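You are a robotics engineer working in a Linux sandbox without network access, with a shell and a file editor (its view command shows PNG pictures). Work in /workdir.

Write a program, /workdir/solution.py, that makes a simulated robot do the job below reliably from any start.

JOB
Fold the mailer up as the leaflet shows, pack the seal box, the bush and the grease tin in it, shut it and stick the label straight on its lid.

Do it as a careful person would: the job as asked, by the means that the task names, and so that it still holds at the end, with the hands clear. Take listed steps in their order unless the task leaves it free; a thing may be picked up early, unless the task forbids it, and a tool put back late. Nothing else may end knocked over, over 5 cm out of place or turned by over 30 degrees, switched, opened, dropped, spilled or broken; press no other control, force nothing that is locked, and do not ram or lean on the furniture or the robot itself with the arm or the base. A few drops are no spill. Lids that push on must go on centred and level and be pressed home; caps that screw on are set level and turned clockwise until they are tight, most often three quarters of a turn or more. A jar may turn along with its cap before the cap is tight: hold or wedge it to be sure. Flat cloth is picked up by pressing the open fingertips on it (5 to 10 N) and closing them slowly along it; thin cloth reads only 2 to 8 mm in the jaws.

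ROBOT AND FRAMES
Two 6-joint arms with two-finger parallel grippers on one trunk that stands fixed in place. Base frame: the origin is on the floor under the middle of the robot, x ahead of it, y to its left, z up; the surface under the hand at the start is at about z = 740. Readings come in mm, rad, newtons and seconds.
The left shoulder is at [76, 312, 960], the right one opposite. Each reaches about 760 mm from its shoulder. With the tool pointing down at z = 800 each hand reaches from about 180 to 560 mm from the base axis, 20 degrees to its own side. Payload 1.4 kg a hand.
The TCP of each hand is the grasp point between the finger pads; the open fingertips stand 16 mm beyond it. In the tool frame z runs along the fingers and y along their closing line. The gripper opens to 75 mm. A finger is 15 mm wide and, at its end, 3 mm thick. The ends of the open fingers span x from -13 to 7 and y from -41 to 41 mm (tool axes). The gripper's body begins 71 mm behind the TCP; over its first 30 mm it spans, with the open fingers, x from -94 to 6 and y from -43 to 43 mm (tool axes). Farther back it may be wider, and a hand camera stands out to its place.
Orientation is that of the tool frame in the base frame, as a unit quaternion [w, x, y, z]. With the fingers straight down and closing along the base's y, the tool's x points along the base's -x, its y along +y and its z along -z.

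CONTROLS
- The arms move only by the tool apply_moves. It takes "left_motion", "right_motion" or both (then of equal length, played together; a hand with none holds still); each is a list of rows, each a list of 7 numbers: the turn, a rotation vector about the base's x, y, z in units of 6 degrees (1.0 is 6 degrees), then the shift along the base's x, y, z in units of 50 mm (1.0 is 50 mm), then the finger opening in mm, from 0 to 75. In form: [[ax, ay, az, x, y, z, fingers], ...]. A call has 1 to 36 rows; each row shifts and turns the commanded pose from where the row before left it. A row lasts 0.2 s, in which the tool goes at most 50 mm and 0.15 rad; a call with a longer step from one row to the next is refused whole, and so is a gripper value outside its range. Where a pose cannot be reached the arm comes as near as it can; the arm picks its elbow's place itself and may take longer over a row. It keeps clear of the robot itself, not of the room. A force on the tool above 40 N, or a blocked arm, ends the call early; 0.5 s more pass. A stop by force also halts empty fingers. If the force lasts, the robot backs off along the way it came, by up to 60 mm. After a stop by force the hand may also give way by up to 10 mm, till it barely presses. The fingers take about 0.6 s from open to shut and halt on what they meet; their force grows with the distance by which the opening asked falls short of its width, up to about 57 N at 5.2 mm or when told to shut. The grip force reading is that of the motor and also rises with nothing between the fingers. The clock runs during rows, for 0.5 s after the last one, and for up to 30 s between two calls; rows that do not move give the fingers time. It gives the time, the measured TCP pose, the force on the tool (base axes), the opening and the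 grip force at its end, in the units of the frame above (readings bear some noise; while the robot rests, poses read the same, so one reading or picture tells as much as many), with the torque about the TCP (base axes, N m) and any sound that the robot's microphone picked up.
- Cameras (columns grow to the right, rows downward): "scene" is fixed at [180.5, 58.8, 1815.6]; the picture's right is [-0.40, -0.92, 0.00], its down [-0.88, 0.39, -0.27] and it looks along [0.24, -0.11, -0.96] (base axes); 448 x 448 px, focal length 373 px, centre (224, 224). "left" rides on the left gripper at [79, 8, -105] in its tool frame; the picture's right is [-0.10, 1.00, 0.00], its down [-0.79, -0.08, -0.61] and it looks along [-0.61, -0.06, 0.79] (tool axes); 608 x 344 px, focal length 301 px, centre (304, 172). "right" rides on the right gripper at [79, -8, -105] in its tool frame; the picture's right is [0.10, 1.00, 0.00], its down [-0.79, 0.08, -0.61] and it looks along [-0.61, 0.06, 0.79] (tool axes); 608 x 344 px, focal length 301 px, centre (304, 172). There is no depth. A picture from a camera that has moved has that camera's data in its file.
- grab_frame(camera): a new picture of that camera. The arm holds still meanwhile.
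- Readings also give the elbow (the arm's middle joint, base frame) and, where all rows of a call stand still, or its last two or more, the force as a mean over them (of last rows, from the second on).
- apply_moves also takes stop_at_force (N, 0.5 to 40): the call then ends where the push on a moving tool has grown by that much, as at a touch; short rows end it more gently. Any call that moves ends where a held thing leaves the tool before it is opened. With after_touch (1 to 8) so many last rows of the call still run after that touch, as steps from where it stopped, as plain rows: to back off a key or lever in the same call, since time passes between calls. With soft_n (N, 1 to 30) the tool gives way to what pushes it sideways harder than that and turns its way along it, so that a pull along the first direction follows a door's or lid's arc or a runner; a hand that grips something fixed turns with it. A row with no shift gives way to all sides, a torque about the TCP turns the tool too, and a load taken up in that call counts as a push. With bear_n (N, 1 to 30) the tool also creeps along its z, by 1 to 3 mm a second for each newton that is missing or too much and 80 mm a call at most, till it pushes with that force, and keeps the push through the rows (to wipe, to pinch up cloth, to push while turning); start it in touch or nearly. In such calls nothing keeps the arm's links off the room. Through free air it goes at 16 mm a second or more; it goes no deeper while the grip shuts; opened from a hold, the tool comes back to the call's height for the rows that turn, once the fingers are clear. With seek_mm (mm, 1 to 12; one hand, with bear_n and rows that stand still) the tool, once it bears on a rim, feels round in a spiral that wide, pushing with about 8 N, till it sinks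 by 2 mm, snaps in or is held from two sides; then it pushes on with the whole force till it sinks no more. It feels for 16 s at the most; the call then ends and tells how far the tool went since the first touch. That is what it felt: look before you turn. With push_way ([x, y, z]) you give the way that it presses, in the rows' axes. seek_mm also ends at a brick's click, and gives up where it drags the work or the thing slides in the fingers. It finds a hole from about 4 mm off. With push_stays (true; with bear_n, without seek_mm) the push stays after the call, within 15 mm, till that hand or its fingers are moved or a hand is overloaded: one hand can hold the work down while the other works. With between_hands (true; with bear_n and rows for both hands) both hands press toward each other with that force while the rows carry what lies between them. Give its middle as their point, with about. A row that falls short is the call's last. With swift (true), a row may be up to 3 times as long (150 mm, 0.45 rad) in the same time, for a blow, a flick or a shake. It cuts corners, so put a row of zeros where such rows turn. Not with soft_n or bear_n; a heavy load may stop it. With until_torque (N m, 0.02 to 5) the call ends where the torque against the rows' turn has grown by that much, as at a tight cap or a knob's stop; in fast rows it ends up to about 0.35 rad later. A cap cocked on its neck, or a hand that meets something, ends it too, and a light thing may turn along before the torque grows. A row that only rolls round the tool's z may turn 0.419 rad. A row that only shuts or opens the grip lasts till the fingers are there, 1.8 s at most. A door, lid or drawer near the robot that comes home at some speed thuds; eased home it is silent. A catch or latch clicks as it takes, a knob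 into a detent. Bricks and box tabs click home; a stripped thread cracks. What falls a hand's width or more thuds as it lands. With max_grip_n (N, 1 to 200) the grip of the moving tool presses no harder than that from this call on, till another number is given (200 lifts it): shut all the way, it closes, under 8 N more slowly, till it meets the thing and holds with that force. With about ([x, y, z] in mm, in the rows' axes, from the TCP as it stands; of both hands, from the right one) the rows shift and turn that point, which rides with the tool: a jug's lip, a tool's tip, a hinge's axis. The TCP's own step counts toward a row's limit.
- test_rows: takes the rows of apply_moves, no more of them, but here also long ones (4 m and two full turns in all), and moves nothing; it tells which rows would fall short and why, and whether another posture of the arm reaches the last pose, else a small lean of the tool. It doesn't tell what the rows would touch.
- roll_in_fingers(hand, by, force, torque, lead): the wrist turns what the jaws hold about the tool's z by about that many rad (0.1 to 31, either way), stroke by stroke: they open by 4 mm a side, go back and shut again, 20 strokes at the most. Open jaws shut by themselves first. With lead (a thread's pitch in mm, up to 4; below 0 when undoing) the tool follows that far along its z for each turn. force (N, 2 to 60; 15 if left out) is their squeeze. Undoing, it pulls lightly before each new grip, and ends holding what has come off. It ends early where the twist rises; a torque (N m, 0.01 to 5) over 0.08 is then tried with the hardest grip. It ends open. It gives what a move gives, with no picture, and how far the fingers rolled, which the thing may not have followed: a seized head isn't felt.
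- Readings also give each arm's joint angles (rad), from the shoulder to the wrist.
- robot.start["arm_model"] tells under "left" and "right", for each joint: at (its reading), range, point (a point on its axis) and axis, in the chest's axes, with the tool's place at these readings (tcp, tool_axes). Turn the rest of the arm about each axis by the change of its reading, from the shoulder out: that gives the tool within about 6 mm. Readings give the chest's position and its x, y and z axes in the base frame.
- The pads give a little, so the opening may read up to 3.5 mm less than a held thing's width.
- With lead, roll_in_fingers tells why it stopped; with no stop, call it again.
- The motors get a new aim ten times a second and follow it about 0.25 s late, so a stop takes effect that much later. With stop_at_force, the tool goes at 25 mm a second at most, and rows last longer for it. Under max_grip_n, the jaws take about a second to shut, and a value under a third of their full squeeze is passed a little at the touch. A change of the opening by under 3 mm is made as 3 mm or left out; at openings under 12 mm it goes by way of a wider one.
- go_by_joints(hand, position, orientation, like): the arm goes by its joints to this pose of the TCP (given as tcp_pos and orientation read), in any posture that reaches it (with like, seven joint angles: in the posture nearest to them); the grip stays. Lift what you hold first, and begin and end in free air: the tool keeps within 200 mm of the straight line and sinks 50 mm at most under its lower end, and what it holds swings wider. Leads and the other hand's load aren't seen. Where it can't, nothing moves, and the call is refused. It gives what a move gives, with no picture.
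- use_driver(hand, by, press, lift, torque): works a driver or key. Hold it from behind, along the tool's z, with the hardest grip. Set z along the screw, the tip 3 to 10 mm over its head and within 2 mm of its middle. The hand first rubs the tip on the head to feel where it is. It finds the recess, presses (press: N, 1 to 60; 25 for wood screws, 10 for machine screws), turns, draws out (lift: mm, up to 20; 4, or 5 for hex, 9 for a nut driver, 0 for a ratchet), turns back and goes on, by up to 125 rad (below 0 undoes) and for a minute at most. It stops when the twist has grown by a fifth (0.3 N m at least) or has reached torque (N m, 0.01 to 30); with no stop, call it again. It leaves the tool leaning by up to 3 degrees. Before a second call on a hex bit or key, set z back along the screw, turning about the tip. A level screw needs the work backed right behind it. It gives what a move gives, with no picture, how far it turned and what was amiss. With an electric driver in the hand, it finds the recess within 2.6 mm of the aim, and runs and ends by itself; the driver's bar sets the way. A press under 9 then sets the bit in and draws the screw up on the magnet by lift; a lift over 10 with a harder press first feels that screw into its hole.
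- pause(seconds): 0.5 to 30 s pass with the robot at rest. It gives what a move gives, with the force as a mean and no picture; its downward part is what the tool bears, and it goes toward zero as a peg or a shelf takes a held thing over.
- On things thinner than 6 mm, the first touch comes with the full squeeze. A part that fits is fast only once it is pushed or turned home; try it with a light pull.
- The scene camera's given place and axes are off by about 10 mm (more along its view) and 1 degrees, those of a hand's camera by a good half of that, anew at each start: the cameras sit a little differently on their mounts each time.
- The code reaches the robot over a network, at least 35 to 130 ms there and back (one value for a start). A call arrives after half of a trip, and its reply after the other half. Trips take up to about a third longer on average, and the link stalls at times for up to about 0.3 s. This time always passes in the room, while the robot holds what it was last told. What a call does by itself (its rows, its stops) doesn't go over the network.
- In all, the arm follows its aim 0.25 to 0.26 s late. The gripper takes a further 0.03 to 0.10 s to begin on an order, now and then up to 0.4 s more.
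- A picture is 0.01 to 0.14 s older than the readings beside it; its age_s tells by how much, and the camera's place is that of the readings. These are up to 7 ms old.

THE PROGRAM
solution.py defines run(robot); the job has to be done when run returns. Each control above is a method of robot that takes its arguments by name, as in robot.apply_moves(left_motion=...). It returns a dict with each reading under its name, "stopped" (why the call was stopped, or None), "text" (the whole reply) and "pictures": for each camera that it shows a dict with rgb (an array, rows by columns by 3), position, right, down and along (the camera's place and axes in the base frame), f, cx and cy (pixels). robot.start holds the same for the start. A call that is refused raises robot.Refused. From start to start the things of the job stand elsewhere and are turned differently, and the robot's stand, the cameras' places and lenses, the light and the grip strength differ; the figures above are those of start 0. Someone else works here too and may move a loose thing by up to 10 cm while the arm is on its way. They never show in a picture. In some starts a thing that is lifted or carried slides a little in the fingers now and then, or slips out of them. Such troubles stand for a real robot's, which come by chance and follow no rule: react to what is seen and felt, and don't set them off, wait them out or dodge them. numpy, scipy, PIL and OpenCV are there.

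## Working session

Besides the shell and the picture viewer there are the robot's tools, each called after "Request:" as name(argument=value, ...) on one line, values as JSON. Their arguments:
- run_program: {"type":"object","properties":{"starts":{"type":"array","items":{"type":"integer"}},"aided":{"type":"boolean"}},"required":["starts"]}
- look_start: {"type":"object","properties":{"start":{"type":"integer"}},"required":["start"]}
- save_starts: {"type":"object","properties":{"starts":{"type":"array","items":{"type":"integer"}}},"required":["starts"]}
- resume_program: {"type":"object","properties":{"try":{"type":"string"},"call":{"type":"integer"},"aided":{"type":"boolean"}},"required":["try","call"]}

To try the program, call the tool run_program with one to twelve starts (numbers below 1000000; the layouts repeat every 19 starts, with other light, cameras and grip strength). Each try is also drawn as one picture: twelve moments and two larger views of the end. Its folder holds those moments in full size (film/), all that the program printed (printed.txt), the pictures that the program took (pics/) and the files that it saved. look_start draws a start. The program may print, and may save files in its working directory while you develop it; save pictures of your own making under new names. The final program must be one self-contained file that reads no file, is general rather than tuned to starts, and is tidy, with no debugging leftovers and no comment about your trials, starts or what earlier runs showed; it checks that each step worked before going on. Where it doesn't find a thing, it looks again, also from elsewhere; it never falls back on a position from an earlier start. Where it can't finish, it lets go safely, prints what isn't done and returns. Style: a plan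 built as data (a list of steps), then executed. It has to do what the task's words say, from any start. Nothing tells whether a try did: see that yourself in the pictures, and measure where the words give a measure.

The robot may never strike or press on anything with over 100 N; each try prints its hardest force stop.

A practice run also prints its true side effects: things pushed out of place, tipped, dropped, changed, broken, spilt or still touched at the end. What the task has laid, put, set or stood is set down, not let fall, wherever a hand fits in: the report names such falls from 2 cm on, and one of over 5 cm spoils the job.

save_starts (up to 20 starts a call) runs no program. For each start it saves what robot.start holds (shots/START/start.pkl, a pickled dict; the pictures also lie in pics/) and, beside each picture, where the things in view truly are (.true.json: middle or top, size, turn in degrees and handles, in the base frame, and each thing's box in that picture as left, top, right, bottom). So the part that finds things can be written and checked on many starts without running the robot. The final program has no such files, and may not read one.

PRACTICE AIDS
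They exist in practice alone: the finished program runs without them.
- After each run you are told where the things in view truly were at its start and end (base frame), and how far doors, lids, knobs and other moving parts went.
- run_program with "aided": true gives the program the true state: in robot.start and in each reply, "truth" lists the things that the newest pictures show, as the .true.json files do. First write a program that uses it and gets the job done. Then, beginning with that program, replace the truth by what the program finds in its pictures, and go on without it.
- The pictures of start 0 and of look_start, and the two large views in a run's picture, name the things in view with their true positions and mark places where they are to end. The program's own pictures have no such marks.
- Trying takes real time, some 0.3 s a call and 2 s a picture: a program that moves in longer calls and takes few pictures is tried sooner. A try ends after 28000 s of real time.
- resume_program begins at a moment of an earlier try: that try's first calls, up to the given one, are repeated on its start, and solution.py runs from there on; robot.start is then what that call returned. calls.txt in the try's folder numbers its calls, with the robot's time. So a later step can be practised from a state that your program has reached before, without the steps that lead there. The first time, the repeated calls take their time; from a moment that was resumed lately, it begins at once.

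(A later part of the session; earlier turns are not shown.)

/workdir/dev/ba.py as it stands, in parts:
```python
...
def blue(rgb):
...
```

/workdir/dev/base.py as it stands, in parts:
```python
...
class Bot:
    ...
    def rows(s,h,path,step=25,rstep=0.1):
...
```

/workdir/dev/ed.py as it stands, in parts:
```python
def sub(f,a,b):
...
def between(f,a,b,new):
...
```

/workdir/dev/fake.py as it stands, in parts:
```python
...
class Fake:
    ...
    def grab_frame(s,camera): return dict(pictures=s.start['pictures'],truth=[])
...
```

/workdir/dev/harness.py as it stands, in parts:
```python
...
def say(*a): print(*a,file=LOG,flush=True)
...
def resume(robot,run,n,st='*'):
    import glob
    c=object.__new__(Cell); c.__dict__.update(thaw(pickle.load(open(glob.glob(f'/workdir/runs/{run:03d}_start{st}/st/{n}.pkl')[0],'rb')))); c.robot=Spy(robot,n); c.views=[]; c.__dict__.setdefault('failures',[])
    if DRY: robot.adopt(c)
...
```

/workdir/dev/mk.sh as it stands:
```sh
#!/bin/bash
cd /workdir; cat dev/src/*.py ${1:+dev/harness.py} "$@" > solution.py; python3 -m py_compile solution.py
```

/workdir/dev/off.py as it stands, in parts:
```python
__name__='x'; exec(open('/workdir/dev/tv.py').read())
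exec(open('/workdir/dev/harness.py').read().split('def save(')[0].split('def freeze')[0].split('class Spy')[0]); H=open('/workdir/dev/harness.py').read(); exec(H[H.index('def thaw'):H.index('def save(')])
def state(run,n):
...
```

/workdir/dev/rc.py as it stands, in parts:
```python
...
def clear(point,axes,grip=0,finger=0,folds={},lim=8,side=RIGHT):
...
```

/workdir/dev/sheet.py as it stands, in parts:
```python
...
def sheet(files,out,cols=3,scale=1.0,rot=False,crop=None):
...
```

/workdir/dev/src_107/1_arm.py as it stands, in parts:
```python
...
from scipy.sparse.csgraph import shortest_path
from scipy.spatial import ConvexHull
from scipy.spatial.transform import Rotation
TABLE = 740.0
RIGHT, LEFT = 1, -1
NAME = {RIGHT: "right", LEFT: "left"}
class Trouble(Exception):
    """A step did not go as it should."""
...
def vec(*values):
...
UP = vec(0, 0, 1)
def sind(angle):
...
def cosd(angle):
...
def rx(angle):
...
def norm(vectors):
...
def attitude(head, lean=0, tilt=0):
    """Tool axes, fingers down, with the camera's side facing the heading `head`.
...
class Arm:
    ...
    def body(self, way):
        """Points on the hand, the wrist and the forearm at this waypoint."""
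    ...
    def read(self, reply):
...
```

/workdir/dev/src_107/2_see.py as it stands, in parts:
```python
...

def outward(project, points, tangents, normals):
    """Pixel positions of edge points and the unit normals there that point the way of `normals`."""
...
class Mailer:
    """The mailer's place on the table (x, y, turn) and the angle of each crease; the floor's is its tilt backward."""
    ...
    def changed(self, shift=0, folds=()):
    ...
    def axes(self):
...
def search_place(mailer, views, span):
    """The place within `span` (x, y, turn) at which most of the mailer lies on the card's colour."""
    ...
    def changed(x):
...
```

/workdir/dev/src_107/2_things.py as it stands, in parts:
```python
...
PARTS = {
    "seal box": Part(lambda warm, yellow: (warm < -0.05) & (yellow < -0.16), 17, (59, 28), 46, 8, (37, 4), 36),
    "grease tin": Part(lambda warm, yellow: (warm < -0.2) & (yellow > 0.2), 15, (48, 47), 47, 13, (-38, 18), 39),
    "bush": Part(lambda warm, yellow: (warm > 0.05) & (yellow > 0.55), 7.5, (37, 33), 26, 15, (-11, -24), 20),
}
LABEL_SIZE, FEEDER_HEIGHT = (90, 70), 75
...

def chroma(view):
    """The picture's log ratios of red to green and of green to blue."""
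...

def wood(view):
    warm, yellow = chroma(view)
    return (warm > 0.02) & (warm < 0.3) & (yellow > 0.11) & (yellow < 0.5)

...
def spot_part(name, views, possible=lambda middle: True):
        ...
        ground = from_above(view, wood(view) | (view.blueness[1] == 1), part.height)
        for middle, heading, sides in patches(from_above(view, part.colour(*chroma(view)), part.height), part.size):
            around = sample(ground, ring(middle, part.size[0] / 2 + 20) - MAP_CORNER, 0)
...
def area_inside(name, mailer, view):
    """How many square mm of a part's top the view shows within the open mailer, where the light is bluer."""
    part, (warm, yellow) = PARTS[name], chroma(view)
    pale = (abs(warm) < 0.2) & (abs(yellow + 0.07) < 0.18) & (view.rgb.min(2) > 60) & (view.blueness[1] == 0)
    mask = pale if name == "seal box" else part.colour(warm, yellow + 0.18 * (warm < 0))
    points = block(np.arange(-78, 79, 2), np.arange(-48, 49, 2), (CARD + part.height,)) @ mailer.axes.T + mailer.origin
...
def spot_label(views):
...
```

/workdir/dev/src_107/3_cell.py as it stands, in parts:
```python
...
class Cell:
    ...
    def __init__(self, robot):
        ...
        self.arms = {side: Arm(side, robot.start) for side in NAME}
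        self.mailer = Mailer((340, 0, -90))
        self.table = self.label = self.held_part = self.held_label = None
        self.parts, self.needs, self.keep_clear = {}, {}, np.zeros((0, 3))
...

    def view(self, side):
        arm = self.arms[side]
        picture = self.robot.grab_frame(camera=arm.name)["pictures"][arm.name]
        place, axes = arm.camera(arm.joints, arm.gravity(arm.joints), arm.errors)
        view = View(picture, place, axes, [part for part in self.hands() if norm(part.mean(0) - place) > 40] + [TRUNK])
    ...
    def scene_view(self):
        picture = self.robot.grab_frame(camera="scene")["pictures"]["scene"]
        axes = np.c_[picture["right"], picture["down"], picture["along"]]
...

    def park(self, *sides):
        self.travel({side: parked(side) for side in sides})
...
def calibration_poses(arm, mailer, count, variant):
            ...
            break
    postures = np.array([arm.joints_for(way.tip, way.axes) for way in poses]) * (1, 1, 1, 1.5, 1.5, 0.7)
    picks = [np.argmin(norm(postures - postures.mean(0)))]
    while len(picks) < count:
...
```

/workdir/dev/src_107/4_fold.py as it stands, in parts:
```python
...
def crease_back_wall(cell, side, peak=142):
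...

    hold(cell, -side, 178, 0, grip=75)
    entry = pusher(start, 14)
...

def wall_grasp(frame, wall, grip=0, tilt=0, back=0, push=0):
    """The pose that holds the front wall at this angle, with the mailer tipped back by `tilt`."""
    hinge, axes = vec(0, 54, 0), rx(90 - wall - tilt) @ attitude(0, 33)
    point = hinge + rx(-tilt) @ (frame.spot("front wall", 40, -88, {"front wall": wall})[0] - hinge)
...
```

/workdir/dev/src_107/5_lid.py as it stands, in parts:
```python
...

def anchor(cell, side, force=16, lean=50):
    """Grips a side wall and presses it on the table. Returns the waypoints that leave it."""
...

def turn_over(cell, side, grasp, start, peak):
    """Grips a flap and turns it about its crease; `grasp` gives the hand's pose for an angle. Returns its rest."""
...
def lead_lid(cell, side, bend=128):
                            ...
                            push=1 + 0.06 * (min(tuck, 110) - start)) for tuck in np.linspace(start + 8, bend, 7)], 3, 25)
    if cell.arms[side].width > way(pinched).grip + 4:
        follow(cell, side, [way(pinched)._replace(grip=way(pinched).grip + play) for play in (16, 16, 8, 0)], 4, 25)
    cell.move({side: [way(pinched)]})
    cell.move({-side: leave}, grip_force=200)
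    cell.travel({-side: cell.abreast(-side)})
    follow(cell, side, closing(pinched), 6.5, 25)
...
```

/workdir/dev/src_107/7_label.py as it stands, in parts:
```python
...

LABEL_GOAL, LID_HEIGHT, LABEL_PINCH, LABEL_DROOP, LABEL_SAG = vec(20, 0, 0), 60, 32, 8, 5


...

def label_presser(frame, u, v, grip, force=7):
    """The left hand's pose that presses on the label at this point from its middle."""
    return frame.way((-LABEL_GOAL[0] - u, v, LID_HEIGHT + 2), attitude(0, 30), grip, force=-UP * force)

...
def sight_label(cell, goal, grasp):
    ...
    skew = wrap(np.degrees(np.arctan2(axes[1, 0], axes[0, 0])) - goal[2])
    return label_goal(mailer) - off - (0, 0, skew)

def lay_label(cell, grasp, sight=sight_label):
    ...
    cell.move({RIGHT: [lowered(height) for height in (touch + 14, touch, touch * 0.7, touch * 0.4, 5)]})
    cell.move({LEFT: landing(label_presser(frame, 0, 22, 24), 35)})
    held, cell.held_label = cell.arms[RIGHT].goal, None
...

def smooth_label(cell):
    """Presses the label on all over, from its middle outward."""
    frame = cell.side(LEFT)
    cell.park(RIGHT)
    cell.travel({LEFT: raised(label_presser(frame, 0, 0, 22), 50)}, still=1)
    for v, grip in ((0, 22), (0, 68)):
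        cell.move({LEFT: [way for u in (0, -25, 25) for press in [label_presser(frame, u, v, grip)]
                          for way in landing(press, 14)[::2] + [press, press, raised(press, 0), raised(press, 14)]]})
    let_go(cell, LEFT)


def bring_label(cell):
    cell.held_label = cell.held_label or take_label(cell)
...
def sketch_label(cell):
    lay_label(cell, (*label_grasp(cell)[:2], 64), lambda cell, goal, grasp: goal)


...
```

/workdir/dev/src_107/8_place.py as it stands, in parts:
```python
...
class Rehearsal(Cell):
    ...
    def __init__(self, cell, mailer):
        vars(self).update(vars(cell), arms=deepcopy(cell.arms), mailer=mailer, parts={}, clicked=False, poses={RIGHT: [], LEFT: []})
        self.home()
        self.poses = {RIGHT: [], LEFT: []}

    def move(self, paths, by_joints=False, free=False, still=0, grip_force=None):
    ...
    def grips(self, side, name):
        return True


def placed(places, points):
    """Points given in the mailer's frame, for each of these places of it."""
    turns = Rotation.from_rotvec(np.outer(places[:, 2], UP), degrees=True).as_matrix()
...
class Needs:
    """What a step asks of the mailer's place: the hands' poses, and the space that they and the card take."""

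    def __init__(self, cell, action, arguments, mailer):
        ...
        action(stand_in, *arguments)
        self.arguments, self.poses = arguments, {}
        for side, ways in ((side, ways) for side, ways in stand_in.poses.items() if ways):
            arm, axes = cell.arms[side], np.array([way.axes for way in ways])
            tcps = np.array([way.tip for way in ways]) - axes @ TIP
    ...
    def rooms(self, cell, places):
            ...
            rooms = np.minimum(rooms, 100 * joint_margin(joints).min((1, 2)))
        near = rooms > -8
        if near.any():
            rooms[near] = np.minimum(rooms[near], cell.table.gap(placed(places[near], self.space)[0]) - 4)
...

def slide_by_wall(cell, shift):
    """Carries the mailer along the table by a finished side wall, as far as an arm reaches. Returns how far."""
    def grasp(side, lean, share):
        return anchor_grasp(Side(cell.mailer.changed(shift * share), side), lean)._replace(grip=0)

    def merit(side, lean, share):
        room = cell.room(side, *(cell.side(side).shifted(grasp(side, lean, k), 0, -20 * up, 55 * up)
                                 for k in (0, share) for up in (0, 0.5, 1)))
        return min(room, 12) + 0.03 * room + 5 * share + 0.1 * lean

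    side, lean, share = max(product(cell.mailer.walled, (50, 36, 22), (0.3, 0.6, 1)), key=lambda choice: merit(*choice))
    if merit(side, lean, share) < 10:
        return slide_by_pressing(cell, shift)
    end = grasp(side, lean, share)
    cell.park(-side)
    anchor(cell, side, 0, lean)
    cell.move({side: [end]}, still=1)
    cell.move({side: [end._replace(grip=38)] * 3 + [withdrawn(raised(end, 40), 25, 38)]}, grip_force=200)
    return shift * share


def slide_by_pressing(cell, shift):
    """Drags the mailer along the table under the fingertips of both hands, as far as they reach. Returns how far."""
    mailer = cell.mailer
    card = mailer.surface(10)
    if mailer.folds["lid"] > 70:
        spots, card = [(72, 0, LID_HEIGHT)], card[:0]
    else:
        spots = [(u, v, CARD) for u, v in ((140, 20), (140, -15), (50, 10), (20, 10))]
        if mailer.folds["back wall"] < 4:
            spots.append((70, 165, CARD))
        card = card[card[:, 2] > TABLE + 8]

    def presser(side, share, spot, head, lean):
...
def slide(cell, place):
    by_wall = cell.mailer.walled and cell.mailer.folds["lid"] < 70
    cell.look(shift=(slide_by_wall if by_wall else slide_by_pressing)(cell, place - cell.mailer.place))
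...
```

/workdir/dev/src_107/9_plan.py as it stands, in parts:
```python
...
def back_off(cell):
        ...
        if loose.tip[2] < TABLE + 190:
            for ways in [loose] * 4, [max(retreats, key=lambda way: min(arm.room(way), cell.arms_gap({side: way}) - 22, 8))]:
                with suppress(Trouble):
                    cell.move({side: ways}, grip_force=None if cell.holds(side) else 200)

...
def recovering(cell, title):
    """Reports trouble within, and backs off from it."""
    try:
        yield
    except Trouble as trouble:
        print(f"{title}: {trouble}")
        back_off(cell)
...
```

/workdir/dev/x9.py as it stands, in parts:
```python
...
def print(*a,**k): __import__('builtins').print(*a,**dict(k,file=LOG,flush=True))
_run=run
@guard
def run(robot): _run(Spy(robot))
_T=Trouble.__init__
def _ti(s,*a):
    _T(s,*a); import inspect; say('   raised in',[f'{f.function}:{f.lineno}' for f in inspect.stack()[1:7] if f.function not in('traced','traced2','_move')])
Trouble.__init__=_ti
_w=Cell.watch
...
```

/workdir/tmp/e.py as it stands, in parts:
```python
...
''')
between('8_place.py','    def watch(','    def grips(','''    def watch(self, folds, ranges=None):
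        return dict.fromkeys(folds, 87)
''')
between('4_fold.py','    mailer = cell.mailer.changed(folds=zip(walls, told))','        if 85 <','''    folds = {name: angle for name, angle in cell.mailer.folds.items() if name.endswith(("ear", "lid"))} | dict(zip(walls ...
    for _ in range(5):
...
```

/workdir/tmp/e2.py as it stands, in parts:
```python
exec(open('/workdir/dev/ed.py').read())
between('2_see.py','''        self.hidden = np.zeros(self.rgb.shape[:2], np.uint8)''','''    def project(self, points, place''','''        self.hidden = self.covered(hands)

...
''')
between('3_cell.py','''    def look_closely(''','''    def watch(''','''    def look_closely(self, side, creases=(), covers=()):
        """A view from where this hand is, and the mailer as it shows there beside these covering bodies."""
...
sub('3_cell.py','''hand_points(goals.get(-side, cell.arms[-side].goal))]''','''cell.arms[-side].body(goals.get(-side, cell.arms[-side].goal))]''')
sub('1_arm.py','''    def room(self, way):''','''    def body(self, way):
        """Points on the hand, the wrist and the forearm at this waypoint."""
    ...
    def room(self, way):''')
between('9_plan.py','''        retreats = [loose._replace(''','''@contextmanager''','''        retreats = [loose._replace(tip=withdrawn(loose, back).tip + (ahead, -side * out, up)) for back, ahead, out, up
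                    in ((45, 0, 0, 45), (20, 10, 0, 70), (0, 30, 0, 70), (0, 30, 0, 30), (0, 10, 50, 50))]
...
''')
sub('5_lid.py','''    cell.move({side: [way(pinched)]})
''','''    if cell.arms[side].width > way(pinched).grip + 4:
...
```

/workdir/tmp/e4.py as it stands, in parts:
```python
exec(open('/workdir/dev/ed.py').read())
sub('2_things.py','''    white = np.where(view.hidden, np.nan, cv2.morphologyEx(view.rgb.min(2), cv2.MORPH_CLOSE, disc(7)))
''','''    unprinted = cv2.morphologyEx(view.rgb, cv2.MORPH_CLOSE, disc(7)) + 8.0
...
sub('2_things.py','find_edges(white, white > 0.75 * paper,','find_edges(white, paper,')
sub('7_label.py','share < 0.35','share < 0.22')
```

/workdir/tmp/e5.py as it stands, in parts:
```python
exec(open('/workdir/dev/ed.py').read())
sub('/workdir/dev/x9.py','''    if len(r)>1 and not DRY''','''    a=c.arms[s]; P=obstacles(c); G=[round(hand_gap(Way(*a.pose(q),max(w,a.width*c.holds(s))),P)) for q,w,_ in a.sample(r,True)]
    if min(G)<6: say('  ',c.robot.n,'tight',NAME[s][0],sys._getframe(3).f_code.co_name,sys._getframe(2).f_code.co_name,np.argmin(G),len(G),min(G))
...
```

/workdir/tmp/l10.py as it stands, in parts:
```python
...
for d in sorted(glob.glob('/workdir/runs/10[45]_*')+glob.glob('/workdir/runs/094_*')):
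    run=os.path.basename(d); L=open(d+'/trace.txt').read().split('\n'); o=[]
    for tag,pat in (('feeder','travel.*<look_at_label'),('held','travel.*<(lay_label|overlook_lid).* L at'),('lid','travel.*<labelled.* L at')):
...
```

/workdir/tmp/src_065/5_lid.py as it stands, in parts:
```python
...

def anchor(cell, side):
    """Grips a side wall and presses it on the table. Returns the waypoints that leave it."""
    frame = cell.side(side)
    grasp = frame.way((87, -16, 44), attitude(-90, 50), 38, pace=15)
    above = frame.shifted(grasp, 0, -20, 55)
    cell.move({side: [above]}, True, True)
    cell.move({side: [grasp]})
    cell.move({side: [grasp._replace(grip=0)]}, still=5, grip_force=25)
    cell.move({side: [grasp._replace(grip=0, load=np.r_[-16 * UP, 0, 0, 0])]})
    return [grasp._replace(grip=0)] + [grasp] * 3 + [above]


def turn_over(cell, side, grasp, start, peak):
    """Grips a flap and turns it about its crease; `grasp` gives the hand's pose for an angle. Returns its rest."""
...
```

```bash
cd /workdir; cat > tmp/e1.py <<'E'
exec(open('/workdir/dev/ed.py').read())
sub('1_arm.py','from scipy.spatial import ConvexHull','from scipy.spatial import ConvexHull, KDTree')
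between('2_things.py','def chroma(view):','def wood(view):','')
sub('2_things.py','warm, yellow = chroma(view)\n    return (warm > 0.02)','warm, yellow = chroma(view.rgb)\n    return (warm > 0.02)')
sub('2_things.py','part.colour(*chroma(view))','part.colour(*chroma(view.rgb))')
sub('2_things.py','PARTS[name], chroma(view)','PARTS[name], chroma(view.rgb)')
sub('2_see.py','def outward(project','''# The chroma of the table top, the card and the robot in a camera with no colour cast.
TINTS = vec((0.1, 0.215), (-0.33, -0.305), (0, -0.01))


def chroma(rgb):
    """A picture's log ratios of red to green and of green to blue."""
    logs = np.log(cv2.GaussianBlur(rgb.astype(np.float32), (0, 0), 0.6) + 8)
    return logs[..., 0] - logs[..., 1], logs[..., 1] - logs[..., 2]


def white_balance(rgb):
    """The gains that take out a camera's colour cast, judged by the tints that fill its picture."""
    small = cv2.resize(rgb, None, fx=0.25, fy=0.25, interpolation=cv2.INTER_AREA)
    tints = KDTree(np.stack(chroma(small), -1)[small.max(2) < 245])
    casts = vec(*product(np.arange(-0.25, 0.25, 0.01), repeat=2))
    counts = sum(tints.query_ball_point(casts[:, None] + TINTS, reach, return_length=True) for reach in (0.015, 0.04))
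    warm, yellow = casts[np.sqrt(counts).sum(1).argmax()]
    gains = np.exp([-warm, 0, yellow])
    return gains / gains.min()


def outward(project''')
sub('3_cell.py','''        self.mailer = Mailer((340, 0, -90))
        self.table''','''        self.gains = {camera: white_balance(picture["rgb"]) for camera, picture in robot.start["pictures"].items()}
        self.mailer = Mailer((340, 0, -90))
        self.table''')
sub('3_cell.py','''    def view(self, side):
        arm = self.arms[side]
        picture = self.robot.grab_frame(camera=arm.name)["pictures"][arm.name]
''','''    def picture(self, camera):
        picture = self.robot.grab_frame(camera=camera)["pictures"][camera]
        return {**picture, "rgb": (picture["rgb"] * self.gains[camera]).round().clip(0, 255).astype(np.uint8)}

    def view(self, side):
        arm = self.arms[side]
        picture = self.picture(arm.name)
''')
sub('3_cell.py','picture = self.robot.grab_frame(camera="scene")["pictures"]["scene"]','picture = self.picture("scene")')
sub('3_cell.py','''            break
    postures =''','''            break
    if len(poses) < count:
        raise Trouble("the blank is not seen within reach")
    postures =''')
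# smoothing
between('7_label.py','def smooth_label(cell):','def bring_label','''def smooth_label(cell):
    """Presses the label on all over, from its middle outward; last and hardest at the front, which seats the lid."""
    frame = cell.side(LEFT)
    cell.park(RIGHT)
    cell.travel({LEFT: raised(label_presser(frame, 0, 0, 7), 50)}, still=1)
    for v, force in (0, 7), (27, 7), (-27, 10):
        cell.move({LEFT: [way for u in (0, -25, 25) for press in [label_presser(frame, u, v, force)]
                          for way in landing(press, 16)[::2] + [press, press, raised(press, 0), raised(press, 16)]]})
    let_go(cell, LEFT)


''')
sub('7_label.py','def label_presser(frame, u, v, grip, force=7):','def label_presser(frame, u, v, force):')
sub('7_label.py','attitude(0, 30), grip, force=-UP * force)','attitude(0, 30), 22, force=-UP * force)')
sub('7_label.py','label_presser(frame, 0, 22, 24)','label_presser(frame, 0, 22, 7)')
sub('7_label.py','LABEL_GOAL, LID_HEIGHT, LABEL_PINCH, LABEL_DROOP, LABEL_SAG = vec(20, 0, 0), 60, 32, 8, 5\n','''LABEL_GOAL, LID_HEIGHT = vec(20, 0, 0), 60
# How far from its middle the label is pinched, by what angle and depth it then hangs down,
# and how far it creeps toward its far end and turns while it is laid.
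LABEL_PINCH, LABEL_DROOP, LABEL_SAG, LABEL_CREEP, LABEL_TWIST = 32, 8, 5, 2.5, -1.3
''')
sub('7_label.py','return label_goal(mailer) - off - (0, 0, skew)','return label_goal(mailer) - off - LABEL_CREEP * mailer.axes[:, 1] - (0, 0, skew + LABEL_TWIST)')
sub('7_label.py','''    lay_label(cell, (*label_grasp(cell)[:2], 64), lambda cell, goal, grasp: goal)
''','''    """What is rehearsed of bringing the label: the arm's bulk at the feeder, and the poses at the lid."""
    grasp = label_grasp(cell)
    pinch = label_way(cell.label, grasp, FEEDER_HEIGHT, 26)
    cell.bulk = np.concatenate([cell.arms[RIGHT].body(withdrawn(pinch, distance)) for distance in (0, 24)])
    lay_label(cell, (*grasp[:2], 64), lambda cell, goal, grasp: goal)
''')
sub('8_place.py','''        vars(self).update(vars(cell), arms=deepcopy(cell.arms), mailer=mailer, parts={}, clicked=False, poses={RIGHT: [], LEFT: []})
        self.home()
        self.poses = {RIGHT: [], LEFT: []}
''','''        vars(self).update(vars(cell), arms=deepcopy(cell.arms), mailer=mailer, parts={}, clicked=False)
        self.poses, self.bulk = defaultdict(list), np.zeros((0, 3))
        self.home()
        self.poses.clear()
''')
sub('8_place.py','for side, ways in ((side, ways) for side, ways in stand_in.poses.items() if ways):','for side, ways in stand_in.poses.items():')
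sub('8_place.py','''        self.arguments, self.poses = arguments, {}
''','''        self.arguments, self.poses = arguments, {}
        self.bulk = thinned(stand_in.bulk, 2)
''')
sub('8_place.py','''        near = rooms > -8
''','''        for point in self.bulk[self.bulk[:, 2] < TABLE + LID_HEIGHT + 30]:
            (x, y), c, s = (point - places).T[:2], cosd(places[:, 2]), sind(places[:, 2])
            beside = np.maximum(abs(x * c + y * s) - 93, abs(y * c - x * s) - 57)
            rooms = np.minimum(rooms, beside.clip(min=point[2] - TABLE - LID_HEIGHT))
        near = rooms > -8
''')
sub('8_place.py','''What a step asks of the mailer's place: the hands' poses, and the space that they and the card take.''','''What a step asks of the mailer's place: the hands' poses, and the space that the arms and the card take.''')
between('8_place.py','def slide_by_wall','def slide_by_pressing','''def slide_by_wall(cell, shift):
    """Carries the mailer along the table by a finished side wall, or else by the front wall, as far as an arm reaches.

    Returns how far.
    """
    def grasp(side, lean, share):
        frame = Side(cell.mailer.changed(shift * share), side)
        if side in cell.mailer.walled:
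            return anchor_grasp(frame, lean)
        return wall_grasp(frame, frame.folds["front wall"], 46, lean=lean - 10)

    def above(way):
        return withdrawn(raised(way, 40), 25)

    def merit(side, lean, share):
        ends = [grasp(side, lean, k) for k in (0, share)]
        room = cell.room(side, *ends, *map(above, ends))
        return min(room, 12) + 0.03 * room + 5 * share + 0.1 * lean + (side in cell.mailer.walled) - 20 * (room < 4)

    side, lean, share = max(product(NAME, (50, 36, 22), (0.3, 0.6, 1)), key=lambda choice: merit(*choice))
    if merit(side, lean, share) < 10:
        return slide_by_pressing(cell, shift)
    start, end = grasp(side, lean, 0), grasp(side, lean, share)
    cell.park(-side)
    cell.travel({side: above(start)})
    cell.move({side: [start]})
    cell.move({side: [start._replace(grip=0)]}, still=5, grip_force=25 if side in cell.mailer.walled else 15)
    cell.move({side: [end._replace(grip=0)]}, still=1)
    cell.move({side: [end] * 3 + [above(end)]}, grip_force=200)
    return shift * share


''')
sub('8_place.py','by_wall = cell.mailer.walled and cell.mailer.folds["lid"] < 70','by_wall = cell.mailer.folds["front wall"] > 50 and cell.mailer.folds["lid"] < 70')
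sub('4_fold.py','def wall_grasp(frame, wall, grip=0, tilt=0, back=0, push=0):','def wall_grasp(frame, wall, grip=0, tilt=0, back=0, push=0, lean=33):')
sub('4_fold.py','rx(90 - wall - tilt) @ attitude(0, 33)','rx(90 - wall - tilt) @ attitude(0, lean)')
sub('4_fold.py','hold(cell, -side, 178, 0, grip=75)','hold(cell, -side, 178, 0, grip=75, force=20)')
between('5_lid.py','def anchor(cell','def turn_over','''def anchor(cell, side):
    """Grips a side wall and presses it on the table. Returns the waypoints that leave it."""
    frame = cell.side(side)
    grasp = anchor_grasp(frame, 50)
    above = frame.shifted(grasp, 0, -20, 55)
    cell.travel({side: above})
    cell.move({side: [grasp]})
    cell.move({side: [grasp._replace(grip=0)]}, still=5, grip_force=25)
    cell.move({side: [grasp._replace(grip=0, load=np.r_[-16 * UP, 0, 0, 0])]})
    return [grasp._replace(grip=0)] + [grasp] * 3 + [above]


''')
sub('5_lid.py','''for play in (16, 16, 8, 0)], 4, 25)
''','''for play in (16, 16, 8, 0)], 4, 25)
    if cell.arms[side].width > way(pinched).grip + 9:
        raise Trouble("the finger has slipped off the tuck flap")
''')
sub('9_plan.py','''            for ways in [loose] * 4, [max(retreats, key=lambda way: min(arm.room(way), cell.arms_gap({side: way}) - 22, 8))]:''','''            retreat = max(retreats, key=lambda way: min(arm.room(way), cell.arms_gap({side: way}) - 22, 8))
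            for ways in [loose._replace(grip=arm.goal.grip)], [loose] * 4, [retreat]:''')
sub('9_plan.py','''                    cell.move({side: ways}, grip_force=None if cell.holds(side) else 200)''','''                    cell.move({side: ways}, grip_force=200 if ways[0].grip > arm.width else None)''')
sub('9_plan.py','''    """Reports trouble within, and backs off from it."""
    try:
        yield
    except Trouble as trouble:''','''    """Reports trouble within, or a fit that has found too little to go by, and backs off."""
    try:
        yield
    except (Trouble, ValueError) as trouble:''')
sub('9_plan.py','''    except Trouble as trouble:
        print(f"Stopped''','''    except Exception as trouble:
        print(f"Stopped''')
sub('/workdir/dev/x9.py','_run=run\n','''_run=run
_print=print
def print(*a,**k):
    _print(*a,**k); e=sys.exc_info()[1]
    if e and not isinstance(e,Trouble): import traceback; _print('EXC',*traceback.format_exc().split('\\n')[-8:])
''')
sub('/workdir/dev/harness.py',"c.__dict__.setdefault('failures',[])","c.__dict__.setdefault('failures',[]); c.__dict__.setdefault('gains',dict(left=1.,right=1.,scene=1.))")
E
python3 tmp/e1.py && dev/mk.sh dev/x9.py && cat dev/dryall.sh && time OMP_NUM_THREADS=1 FAST=1 N=4 dev/dryall.sh 7 8 12 3
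```

```text
#!/bin/bash
cd /workdir; echo "$@" | tr ' ' '\n' | xargs -P2 -I{} sh -c 'python3 dev/fake.py {} > tmp/dry/{}.txt 2>&1'
for i in "$@"; do echo "$i slides $(grep -c ' slide \[' tmp/dry/$i.txt) aside $(grep -c ' aside ' tmp/dry/$i.txt) $(grep '==' tmp/dry/$i.txt | tail -1) rooms $(grep ' go [(]' tmp/dry/$i.txt | python3 -c "
import sys,re
print(*[max(eval(l[l.rindex('['):])) for l in sys.stdin])")"; grep -v -e '==' -e ' go (' -e ' slide \[' -e ' aside ' -e '^--' -e 'dry ok' tmp/dry/$i.txt | cut -c1-${W:-200} | head -${N:-6}; done
7 slides 0 aside 0  rooms 
   raised in ['lead_lid:1805', 'shut_lid:1816', '__init__:2224', 'rehearse:2264', 'rehearse:2719', 'run:2529']
Stopped: the finger has slipped off the tuck flap. Not done: bend the back wall up; lift the back wall; crease the back wall; bend the front wall up; bend the front wall further; crease the front wall
8 slides 0 aside 0  rooms 
   raised in ['lead_lid:1805', 'shut_lid:1816', '__init__:2224', 'rehearse:2264', 'rehearse:2719', 'run:2529']
Stopped: the finger has slipped off the tuck flap. Not done: bend the back wall up; lift the back wall; crease the back wall; bend the front wall up; bend the front wall further; crease the front wall
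12 slides 0 aside 0  rooms 
   raised in ['lead_lid:1805', 'shut_lid:1816', '__init__:2224', 'rehearse:2264', 'rehearse:2719', 'run:2529']
Stopped: the finger has slipped off the tuck flap. Not done: bend the back wall up; lift the back wall; crease the back wall; bend the front wall up; bend the front wall further; crease the front wall
3 slides 0 aside 0  rooms 
   raised in ['lead_lid:1805', 'shut_lid:1816', '__init__:2224', 'rehearse:2264', 'rehearse:2719', 'run:2529']
Stopped: the finger has slipped off the tuck flap. Not done: bend the back wall up; lift the back wall; crease the back wall; bend the front wall up; bend the front wall further; crease the front wall
real	0m18.683s
user	0m30.292s
sys	0m5.280s
```

```bash
cd /workdir; cat > tmp/e1.py <<'E'
exec(open('/workdir/dev/ed.py').read())
sub('5_lid.py','if cell.arms[side].width > way(pinched).grip + 4:','if cell.clamps(side, 4):')
sub('5_lid.py','if cell.arms[side].width > way(pinched).grip + 9:','if cell.clamps(side, 9):')
sub('3_cell.py','''    def park(self''','''    def clamps(self, side, excess):
        """Whether something keeps the fingers this much wider than they were told to be."""
        return self.arms[side].width > self.arms[side].goal.grip + excess

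    def park(self''')
sub('8_place.py','''        return True
''','''        return True

    def clamps(self, side, excess):
        return False
''')
E
python3 tmp/e1.py && dev/mk.sh dev/x9.py && time OMP_NUM_THREADS=1 FAST=1 N=4 dev/dryall.sh 7 8 12 3 6 11 1 5
```

```text
7 slides 10 aside 2 == call 558 t=1112 press the label on straight ok rooms 31 21 26 32 33 21 16 11 24 11 11 26 25 46 66 68 56 20 36 30 26 31 25
   111 tight r judged_look home 0 7 -9
8 slides 8 aside 4 == call 563 t=1119 press the label on straight ok rooms 46 30 32 29 33 26 17 21 20 22 16 21 16 31 61 56 56 21 36 26 26 28 31
   133 tight r judged_look home 0 6 0
12 slides 5 aside 3 == call 529 t=1037 press the label on straight ok rooms 45 25 19 30 31 36 22 55 41 27 28 35 23 66 80 76 75 21 21 21 21 17 27
   133 tight r judged_look home 0 7 -2
3 slides 6 aside 2 == call 526 t=1037 press the label on straight ok rooms 41 25 34 33 33 21 43 38 43 27 22 28 20 63 95 95 78 16 36 29 36 31 28
   122 tight r judged_look home 0 6 -7
6 slides 6 aside 5 == call 560 t=1098 press the label on straight ok rooms 46 35 38 30 29 21 47 37 43 28 31 60 28 64 91 77 85 24 44 28 25 46 21
   122 tight r judged_look home 0 6 2
11 slides 4 aside 2 == call 510 t=1009 press the label on straight ok rooms 26 25 26 23 22 26 47 32 34 20 21 58 19 62 95 95 80 26 41 29 32 37 23
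   122 tight r judged_look home 0 6 0
1 slides 5 aside 3 == call 528 t=1033 press the label on straight ok rooms 50 32 37 31 31 36 29 54 38 29 26 27 34 66 95 95 75 11 25 30 36 39 25
   133 tight r judged_look home 0 6 2
5 slides 4 aside 3 == call 516 t=1015 press the label on straight ok rooms 19 46 33 26 27 63 38 33 35 30 41 25 42 45 46 47 47 36 41 36 36 31 28
real	6m28.391s
user	11m58.772s
sys	0m11.576s
```

```bash
cd /workdir; grep -h "slide \[" tmp/dry/{7,12}.txt | tr '\n' ';'; cat >> dev/x9.py <<'E'
_sp=slide_by_pressing
def slide_by_pressing(c,s):
    if c.mailer.folds['front wall']>50: say('  ',c.robot.n,'pressing slide')
    return _sp(c,s)
E
cat > tmp/s60.py <<'E'
import sys; sys.argv=['x']; exec(open('/workdir/dev/tv.py').read())
R='107_start60'; G={c:white_balance(p['rgb']) for c,p in start(60)['pictures'].items()}; np.set_printoptions(precision=2); print(G)
for ns in ([2,4,5,7,8,10,11,13,14],[35,37,38,40,41,43,44,46,47]):
    L=[load(R,n) for n in ns]; V=[l[0] for l in L]
    for v in V: v.rgb=(v.rgb*G[NAME[v.side] if hasattr(v,'side') else 'scene']).round().clip(0,255).astype('u1')
    m=search_place(Mailer((340,0,-90)),V,(180,260,54)); print(m.place,spot_label(V[1:]),[spot_part(n,V[1:]) for n in PARTS])
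sheet([v.rgb for v in V[1:]],4,scale=.5)
E
python3 tmp/s60.py; dev/mk.sh dev/x9.py; rm -rf dev/src_108; cp -r dev/src dev/src_108
```

```text
   49 slide [326.  69. -79.] [318. 110. -90.];   101 slide [316. 110. -91.] [402. 155. -90.];   144 slide [396. 157. -90.] [330. 200. -78.];   182 slide [329. 197. -76.] [402. 155. -78.];   206 slide [400. 159. -79.] [438. 140. -72.];   229 slide [440. 141. -73.] [ 378.  110. -102.];   256 slide [ 377.  113. -102.] [ 402.  110. -102.];   297 slide [ 399.  114. -103.] [402. 110. -90.];   389 slide [397. 111. -92.] [ 402.   50. -114.];   427 slide [ 403.   48. -115.] [438.  80. -78.];   90 slide [318.   3. -99.] [342.   5. -96.];   123 slide [344.   1. -96.] [414. 140. -90.];   196 slide [408. 134. -90.] [366. -25. -96.];   254 slide [370. -25. -96.] [438.  35. -96.];   398 slide [442.  35. -98.] [426. 140. -78.];{'scene': array([1.01, 1.  , 1.02]), 'right': array([1.02, 1.  , 1.01]), 'left': array([1.  , 1.19, 1.3 ])}
[ 235.6  104.  -113.4] [ 460. -240. -105.] [array([276.84, 386.03,  90.  ]), array([492.23, 344.44,  45.  ]), array([358.5 , 415.88,   5.19])]
[ 235.6  109.2 -117. ] [ 472. -244. -100.] [array([279.82, 384.67,  88.09]), array([494.12, 343.02,  45.  ]), None]
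```

View /workdir/tmp/a.png

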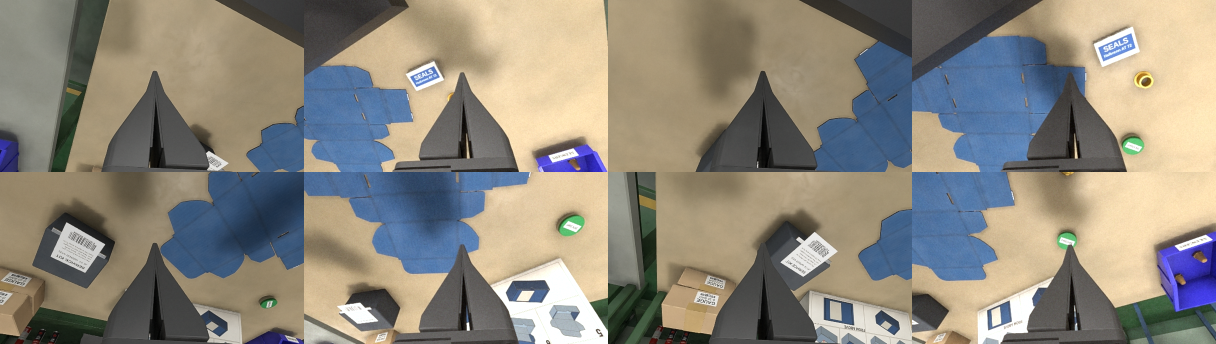

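```bash
cd /workdir; cat >> tmp/s60.py <<'E'
for w0,y0 in ((.05,.55),(-.08,.55),(-.08,.45),(0,.45)):
    PARTS['bush']=PARTS['bush']._replace(colour=lambda w,y:(w>w0)&(y>y0)); p=PARTS['bush']
    print(w0,y0,[[(m.round(),s.round()) for m,h,s in patches(from_above(v,p.colour(*chroma(v.rgb)),p.height),p.size)] for v in V[2::2]])
v=V[4]; w,y=chroma(v.rgb); T=[v.rgb[130:190,435:495]]+[np.repeat((255*k[130:190,435:495,None]).astype('u1'),3,2) for k in (w>.05,y>.55,y>.45)]; sheet(T,4,scale=4)
E
python3 tmp/s60.py | tail -4
```

```text
0.05 0.55 [[], [], [], []]
-0.08 0.55 [[], [(array([363., 414.]), array([34., 30.]))], [], []]
-0.08 0.45 [[], [(array([363., 414.]), array([39., 32.]))], [], []]
0 0.45 [[], [(array([363., 414.]), array([39., 32.]))], [], []]
```

View /workdir/tmp/a.png

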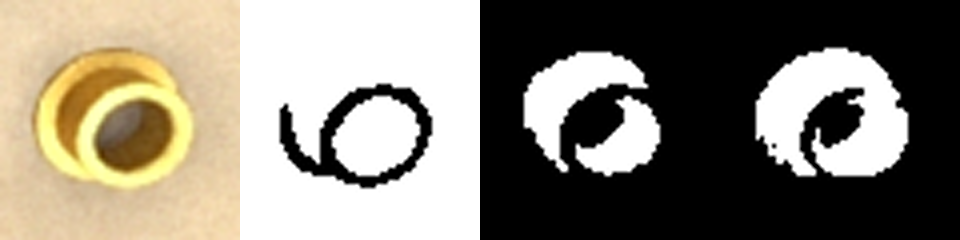

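```bash
cd /workdir; cat > tmp/b2.py <<'E'
import sys,os; sys.argv=['x']; exec(open('/workdir/dev/tv.py').read())
p=PARTS['bush']; rows=[]; miss=np.zeros(3); ins=[]
for r in sorted(glob.glob('runs/107_*')):
    R=r[5:]; g=white_balance(cv2.imread(r+'/pics/000_left.png')[...,::-1].copy())
    tr=open(r+'/trace.txt').read(); ns=sorted({int(n)-1 for n in re.findall(r'^(\d+) lift:4',tr,re.M)})
    for n in ns+[5,8,11,14]:
        try: v,m,T=load(R,n)
        except Exception: continue
        if 'bush' not in T: continue
        raw=v.rgb; t=vec(*T['bush']['centre'][:2]); out=[]
        for G,w0,y0 in ((1,.05,.55),(g,.05,.55),(g,-.08,.43)):
            v.rgb=(raw*G).round().clip(0,255).astype('u1'); w,y=chroma(v.rgb)
            f=[np.r_[m,s] for m,h,s in patches(from_above(v,(w>w0)&(y>y0),p.height),p.size) if norm(m-t)<45]; out.append(f[0] if f else np.full(4,np.nan))
        out=np.array(out); miss+=np.isnan(out[:,0])
        if n in ns: rows.append(np.r_[out[2,:2]-out[0,:2],out[0,2:],out[2,2:]])
print(miss,len(rows)); print(np.nanpercentile(rows,[0,10,50,90,100],axis=0))
E
python3 tmp/b2.py
```

```text
[66. 66. 65.] 65
[[-0.2 -0.8 31.5 30.2 33.5 31.5]
 [ 0.  -0.1 33.1 30.5 34.5 31.5]
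 [ 0.2  0.  35.5 31.5 37.2 32.5]
 [ 0.5  0.2 42.1 32.5 43.9 33.5]
 [ 1.2  0.6 45.7 33.  46.7 33.5]]
```

```bash
cd /workdir; python3 - <<'E'
exec(open('/workdir/dev/ed.py').read())
sub('2_things.py','(warm > 0.05) & (yellow > 0.55)','(warm > -0.08) & (yellow > 0.44)')
sub('2_things.py','yellow + 0.18 * (warm < 0))','yellow + 0.18 * (warm < -0.2))')
E
dev/mk.sh dev/x9.py; rm -rf dev/src_108; cp -r dev/src dev/src_108; python3 -c "import ast;ast.parse(open('solution.py').read())"
```

```text
(no output)
```

Request:
run_program(starts=[60,64,65,69,78,82,86,87,90,91,92,93], aided=true)

```text
start 60: the program ran to its end; ended at 1519 s after 775 calls; force stops 0; side effects: none; picture: runs/111_start60/film.png
truly, at the start (base frame, mm): mailer middle [245.0, 94.0, 741.0], turned -115.0 degrees; seal box middle [281.0, 374.0, 748.0], turned 87.0 degrees; mailer inside top [248.0, 93.0, 743.0], turned -115.0 degrees; bush middle [366.0, 400.0, 749.0], turned -15.0 degrees; grease tin middle [502.0, 329.0, 749.0], turned 42.0 degrees; label middle [472.0, -247.0, 815.0], turned -105.0 degrees; mailer left inner wall middle [324.0, 262.0, 741.0], turned to 0.0 degrees (shut 90.0, open 0.0); mailer back wall middle [320.0, 59.0, 741.0], turned to -0.0 degrees (shut 90.0, open 0.0); mailer left wall top middle [310.0, 233.0, 741.0], turned to 0.0 degrees (shut 90.0, open 0.0); mailer right back ear middle [272.0, -41.0, 741.0], turned to 0.0 degrees (shut 90.0, open 0.0); mailer left outer wall middle [296.0, 203.0, 741.0], turned to -0.0 degrees (shut 90.0, open 0.0); mailer left front ear middle [218.0, 230.0, 741.0], turned to -0.0 degrees (shut 90.0, open 0.0); mailer right outer wall middle [193.0, -15.0, 741.0], turned to -0.0 degrees (shut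 90.0, open 0.0); mailer right wall top middle [179.0, -44.0, 741.0], turned to 0.0 degrees (shut 90.0, open 0.0); mailer lid middle [394.0, 24.0, 741.0], turned to -0.0 degrees (shut 90.0, open 0.0); mailer right lid wing middle [352.0, -68.0, 741.0], turned to 0.0 degrees (shut 90.0, open 0.0)
truly, at the end (base frame, mm): label middle [456.0, 83.0, 800.0], turned -76.0 degrees; mailer left wall top middle [431.0, 189.0, 801.0], turned to 81.2 degrees (shut 90.0, open 0.0); mailer left outer wall middle [430.0, 192.0, 771.0], turned to 89.6 degrees (shut 90.0, open 0.0); mailer left inner wall middle [432.0, 185.0, 773.0], turned to 98.0 degrees (shut 90.0, open 0.0); mailer left lid wing middle [434.0, 180.0, 777.0], turned to 93.1 degrees (shut 90.0, open 0.0); label feeder middle [509.0, -257.0, 777.0], turned -105.0 degrees; mailer lid middle [452.0, 104.0, 798.0], turned to 91.5 degrees (shut 90.0, open 0.0); mailer front wall middle [399.0, 91.0, 771.0], turned to 89.4 degrees (shut 90.0, open 0.0); mailer tuck flap middle [401.0, 92.0, 770.0], turned to 88.1 degrees (shut 90.0, open 0.0); mailer back wall middle [503.0, 116.0, 771.0], turned to 91.0 degrees (shut 90.0, open 0.0); mailer right wall top middle [472.0, 18.0, 801.0], turned to 81.9 degrees (shut 90.0, open 0.0); mailer right inner wall middle [471.0, 22.0, 772.0], turned to 97.3 degrees (shut 90.0, open 0.0); mailer right outer wall middle [473.0, 15.0, 771.0], turned to 89.6 degrees (shut 90.0, open 0.0)
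truly, parts that move: mailer left inner wall turns from 90 (shut) to 0 (open) degrees: 0 at the start, -0.1 to 109.2 on the way, 98 at the end; mailer back wall turns from 90 (shut) to 0 (open) degrees: -0 at the start, -0 to 140.2 on the way, 91 at the end; mailer left wall top turns from 90 (shut) to 0 (open) degrees: 0 at the start, -0.3 to 98.3 on the way, 81.2 at the end; mailer right back ear turns from 90 (shut) to 0 (open) degrees: 0 at the start, -8.7 to 172 on the way, 89.5 at the end; mailer left outer wall turns from 90 (shut) to 0 (open) degrees: -0 at the start, -0 to 90.6 on the way, 89.6 at the end; mailer left front ear turns from 90 (shut) to 0 (open) degrees: -0 at the start, -0 to 169.2 on the way, 89.5 at the end; mailer right outer wall turns from 90 (shut) to 0 (open) degrees: -0 at the start, -0 to 90.6 on the way, 89.6 at the end; mailer right wall top turns from 90 (shut) to 0 (open) degrees: 0 at the start, 0 to 97.7 on the way, 81.9 at the end

start 64: the program ran to its end; ended at 1686 s after 826 calls; force stops 0; side effects: none; picture: runs/111_start64/film.png
truly, at the start (base frame, mm): mailer middle [326.0, 69.0, 741.0], turned -79.0 degrees; seal box middle [505.0, 410.0, 748.0], turned -81.0 degrees; mailer inside top [329.0, 70.0, 743.0], turned -79.0 degrees; bush middle [534.0, 494.0, 749.0], turned 18.0 degrees; grease tin middle [247.0, 401.0, 749.0], turned -107.0 degrees; label middle [462.0, -152.0, 815.0], turned -78.0 degrees; mailer front wall middle [244.0, 52.0, 741.0], turned to 0.0 degrees (shut 90.0, open 0.0); mailer right front ear middle [267.0, -56.0, 741.0], turned to -0.0 degrees (shut 90.0, open 0.0); mailer right outer wall middle [350.0, -49.0, 741.0], turned to -0.0 degrees (shut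 90.0, open 0.0); mailer left front ear middle [223.0, 161.0, 741.0], turned to -0.0 degrees (shut 90.0, open 0.0); mailer right wall top middle [356.0, -81.0, 741.0], turned to 0.0 degrees (shut 90.0, open 0.0); mailer back wall middle [408.0, 86.0, 741.0], turned to -0.0 degrees (shut 90.0, open 0.0); mailer left inner wall middle [289.0, 251.0, 741.0], turned to 0.0 degrees (shut 90.0, open 0.0); mailer left outer wall middle [302.0, 187.0, 741.0], turned to -0.0 degrees (shut 90.0, open 0.0); mailer right back ear middle [428.0, -24.0, 741.0], turned to 0.0 degrees (shut 90.0, open 0.0); mailer right inner wall middle [363.0, -113.0, 741.0], turned to 0.0 degrees (shut 90.0, open 0.0)
truly, at the end (base frame, mm): label middle [432.0, 95.0, 800.0], turned -78.0 degrees; mailer left wall top middle [411.0, 200.0, 801.0], turned to 81.2 degrees (shut 90.0, open 0.0); mailer left outer wall middle [411.0, 203.0, 771.0], turned to 89.6 degrees (shut 90.0, open 0.0); mailer left inner wall middle [412.0, 196.0, 773.0], turned to 98.0 degrees (shut 90.0, open 0.0); mailer left lid wing middle [414.0, 191.0, 777.0], turned to 92.9 degrees (shut 90.0, open 0.0); mailer lid middle [428.0, 114.0, 798.0], turned to 91.5 degrees (shut 90.0, open 0.0); mailer front wall middle [374.0, 103.0, 771.0], turned to 89.4 degrees (shut 90.0, open 0.0); mailer tuck flap middle [377.0, 104.0, 770.0], turned to 88.1 degrees (shut 90.0, open 0.0); label feeder middle [500.0, -144.0, 777.0], turned -78.0 degrees; mailer back wall middle [480.0, 123.0, 771.0], turned to 91.0 degrees (shut 90.0, open 0.0); mailer right wall top middle [444.0, 27.0, 801.0], turned to 81.6 degrees (shut 90.0, open 0.0); mailer right inner wall middle [443.0, 31.0, 773.0], turned to 97.6 degrees (shut 90.0,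 open 0.0); mailer right outer wall middle [444.0, 24.0, 771.0], turned to 89.6 degrees (shut 90.0, open 0.0)
truly, parts that move: mailer front wall turns from 90 (shut) to 0 (open) degrees: 0 at the start, 0 to 125.8 on the way, 89.4 at the end; mailer right front ear turns from 90 (shut) to 0 (open) degrees: -0 at the start, -0 to 166 on the way, 89.5 at the end; mailer right outer wall turns from 90 (shut) to 0 (open) degrees: -0 at the start, -0 to 90.7 on the way, 89.6 at the end; mailer left front ear turns from 90 (shut) to 0 (open) degrees: -0 at the start, -0 to 169.9 on the way, 89.5 at the end; mailer right wall top turns from 90 (shut) to 0 (open) degrees: 0 at the start, -0.3 to 97.9 on the way, 81.6 at the end; mailer back wall turns from 90 (shut) to 0 (open) degrees: -0 at the start, -0 to 138.8 on the way, 91 at the end; mailer left inner wall turns from 90 (shut) to 0 (open) degrees: 0 at the start, 0 to 110.1 on the way, 98 at the end; mailer left outer wall turns from 90 (shut) to 0 (open) degrees: -0 at the start, -0 to 90.6 on the way, 89.6 at the end

start 65: the program ran to its end; ended at 1505 s after 769 calls; force stops 0; side effects: none; picture: runs/111_start65/film.png
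truly, at the start (base frame, mm): mailer middle [282.0, 119.0, 741.0], turned -96.0 degrees; seal box middle [435.0, 537.0, 748.0], turned -89.0 degrees; mailer inside top [286.0, 119.0, 743.0], turned -96.0 degrees; bush middle [368.0, 341.0, 749.0], turned 152.0 degrees; grease tin middle [270.0, 404.0, 749.0], turned -149.0 degrees; label middle [490.0, -146.0, 815.0], turned -89.0 degrees; mailer right outer wall middle [270.0, -1.0, 741.0], turned to -0.0 degrees (shut 90.0, open 0.0); mailer right wall top middle [267.0, -33.0, 741.0], turned to 0.0 degrees (shut 90.0, open 0.0); mailer right front ear middle [189.0, 17.0, 741.0], turned to -0.0 degrees (shut 90.0, open 0.0); mailer right back ear middle [353.0, 1.0, 741.0], turned to 0.0 degrees (shut 90.0, open 0.0); mailer right inner wall middle [264.0, -65.0, 741.0], turned to 0.0 degrees (shut 90.0, open 0.0); mailer front wall middle [199.0, 127.0, 741.0], turned to -0.0 degrees (shut 90.0, open 0.0); mailer back wall middle [365.0, 111.0, 741.0], turned to -0.0 degrees (shut 90.0, open 0.0); mailer right lid wing middle [437.0, 3.0, 741.0], turned to 0.0 degrees (shut 90.0, open 0.0); mailer left wall top middle [297.0, 272.0, 741.0], turned to 0.0 degrees (shut 90.0, open 0.0); mailer left inner wall middle [300.0, 304.0, 741.0], turned to 0.0 degrees (shut 90.0, open 0.0)
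truly, at the end (base frame, mm): label middle [435.0, 112.0, 800.0], turned -76.0 degrees; mailer left wall top middle [411.0, 212.0, 801.0], turned to 81.6 degrees (shut 90.0, open 0.0); mailer left outer wall middle [410.0, 215.0, 771.0], turned to 89.6 degrees (shut 90.0, open 0.0); mailer left inner wall middle [412.0, 208.0, 773.0], turned to 97.7 degrees (shut 90.0, open 0.0); mailer left lid wing middle [414.0, 203.0, 777.0], turned to 93.3 degrees (shut 90.0, open 0.0); mailer lid middle [433.0, 127.0, 798.0], turned to 91.5 degrees (shut 90.0, open 0.0); mailer front wall middle [380.0, 113.0, 771.0], turned to 89.4 degrees (shut 90.0, open 0.0); mailer tuck flap middle [383.0, 114.0, 770.0], turned to 88.1 degrees (shut 90.0, open 0.0); mailer back wall middle [484.0, 139.0, 771.0], turned to 91.0 degrees (shut 90.0, open 0.0); label feeder middle [528.0, -146.0, 777.0], turned -89.0 degrees; mailer right wall top middle [454.0, 41.0, 801.0], turned to 80.1 degrees (shut 90.0, open 0.0); mailer right inner wall middle [453.0, 45.0, 773.0], turned to 99.1 degrees (shut 90.0, open 0.0); mailer right outer wall middle [454.0, 38.0, 771.0], turned to 89.6 degrees (shut 90.0, open 0.0)
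truly, parts that move: mailer right outer wall turns from 90 (shut) to 0 (open) degrees: -0 at the start, -0 to 90.7 on the way, 89.6 at the end; mailer right wall top turns from 90 (shut) to 0 (open) degrees: 0 at the start, -0.2 to 93.6 on the way, 80.1 at the end; mailer right front ear turns from 90 (shut) to 0 (open) degrees: -0 at the start, -0 to 162.9 on the way, 89.5 at the end; mailer right back ear turns from 90 (shut) to 0 (open) degrees: 0 at the start, -7.9 to 172 on the way, 89.5 at the end; mailer right inner wall turns from 90 (shut) to 0 (open) degrees: 0 at the start, 0 to 109.1 on the way, 99.1 at the end; mailer front wall turns from 90 (shut) to 0 (open) degrees: -0 at the start, -0 to 118.6 on the way, 89.4 at the end; mailer back wall turns from 90 (shut) to 0 (open) degrees: -0 at the start, -0 to 139.9 on the way, 91 at the end; mailer right lid wing turns from 90 (shut) to 0 (open) degrees: 0 at the start, -1.1 to 157.3 on the way, 92 at the end

start 69: the program ran to its end; ended at 1582 s after 775 calls; force stops 0; side effects: none; picture: runs/111_start69/film.png
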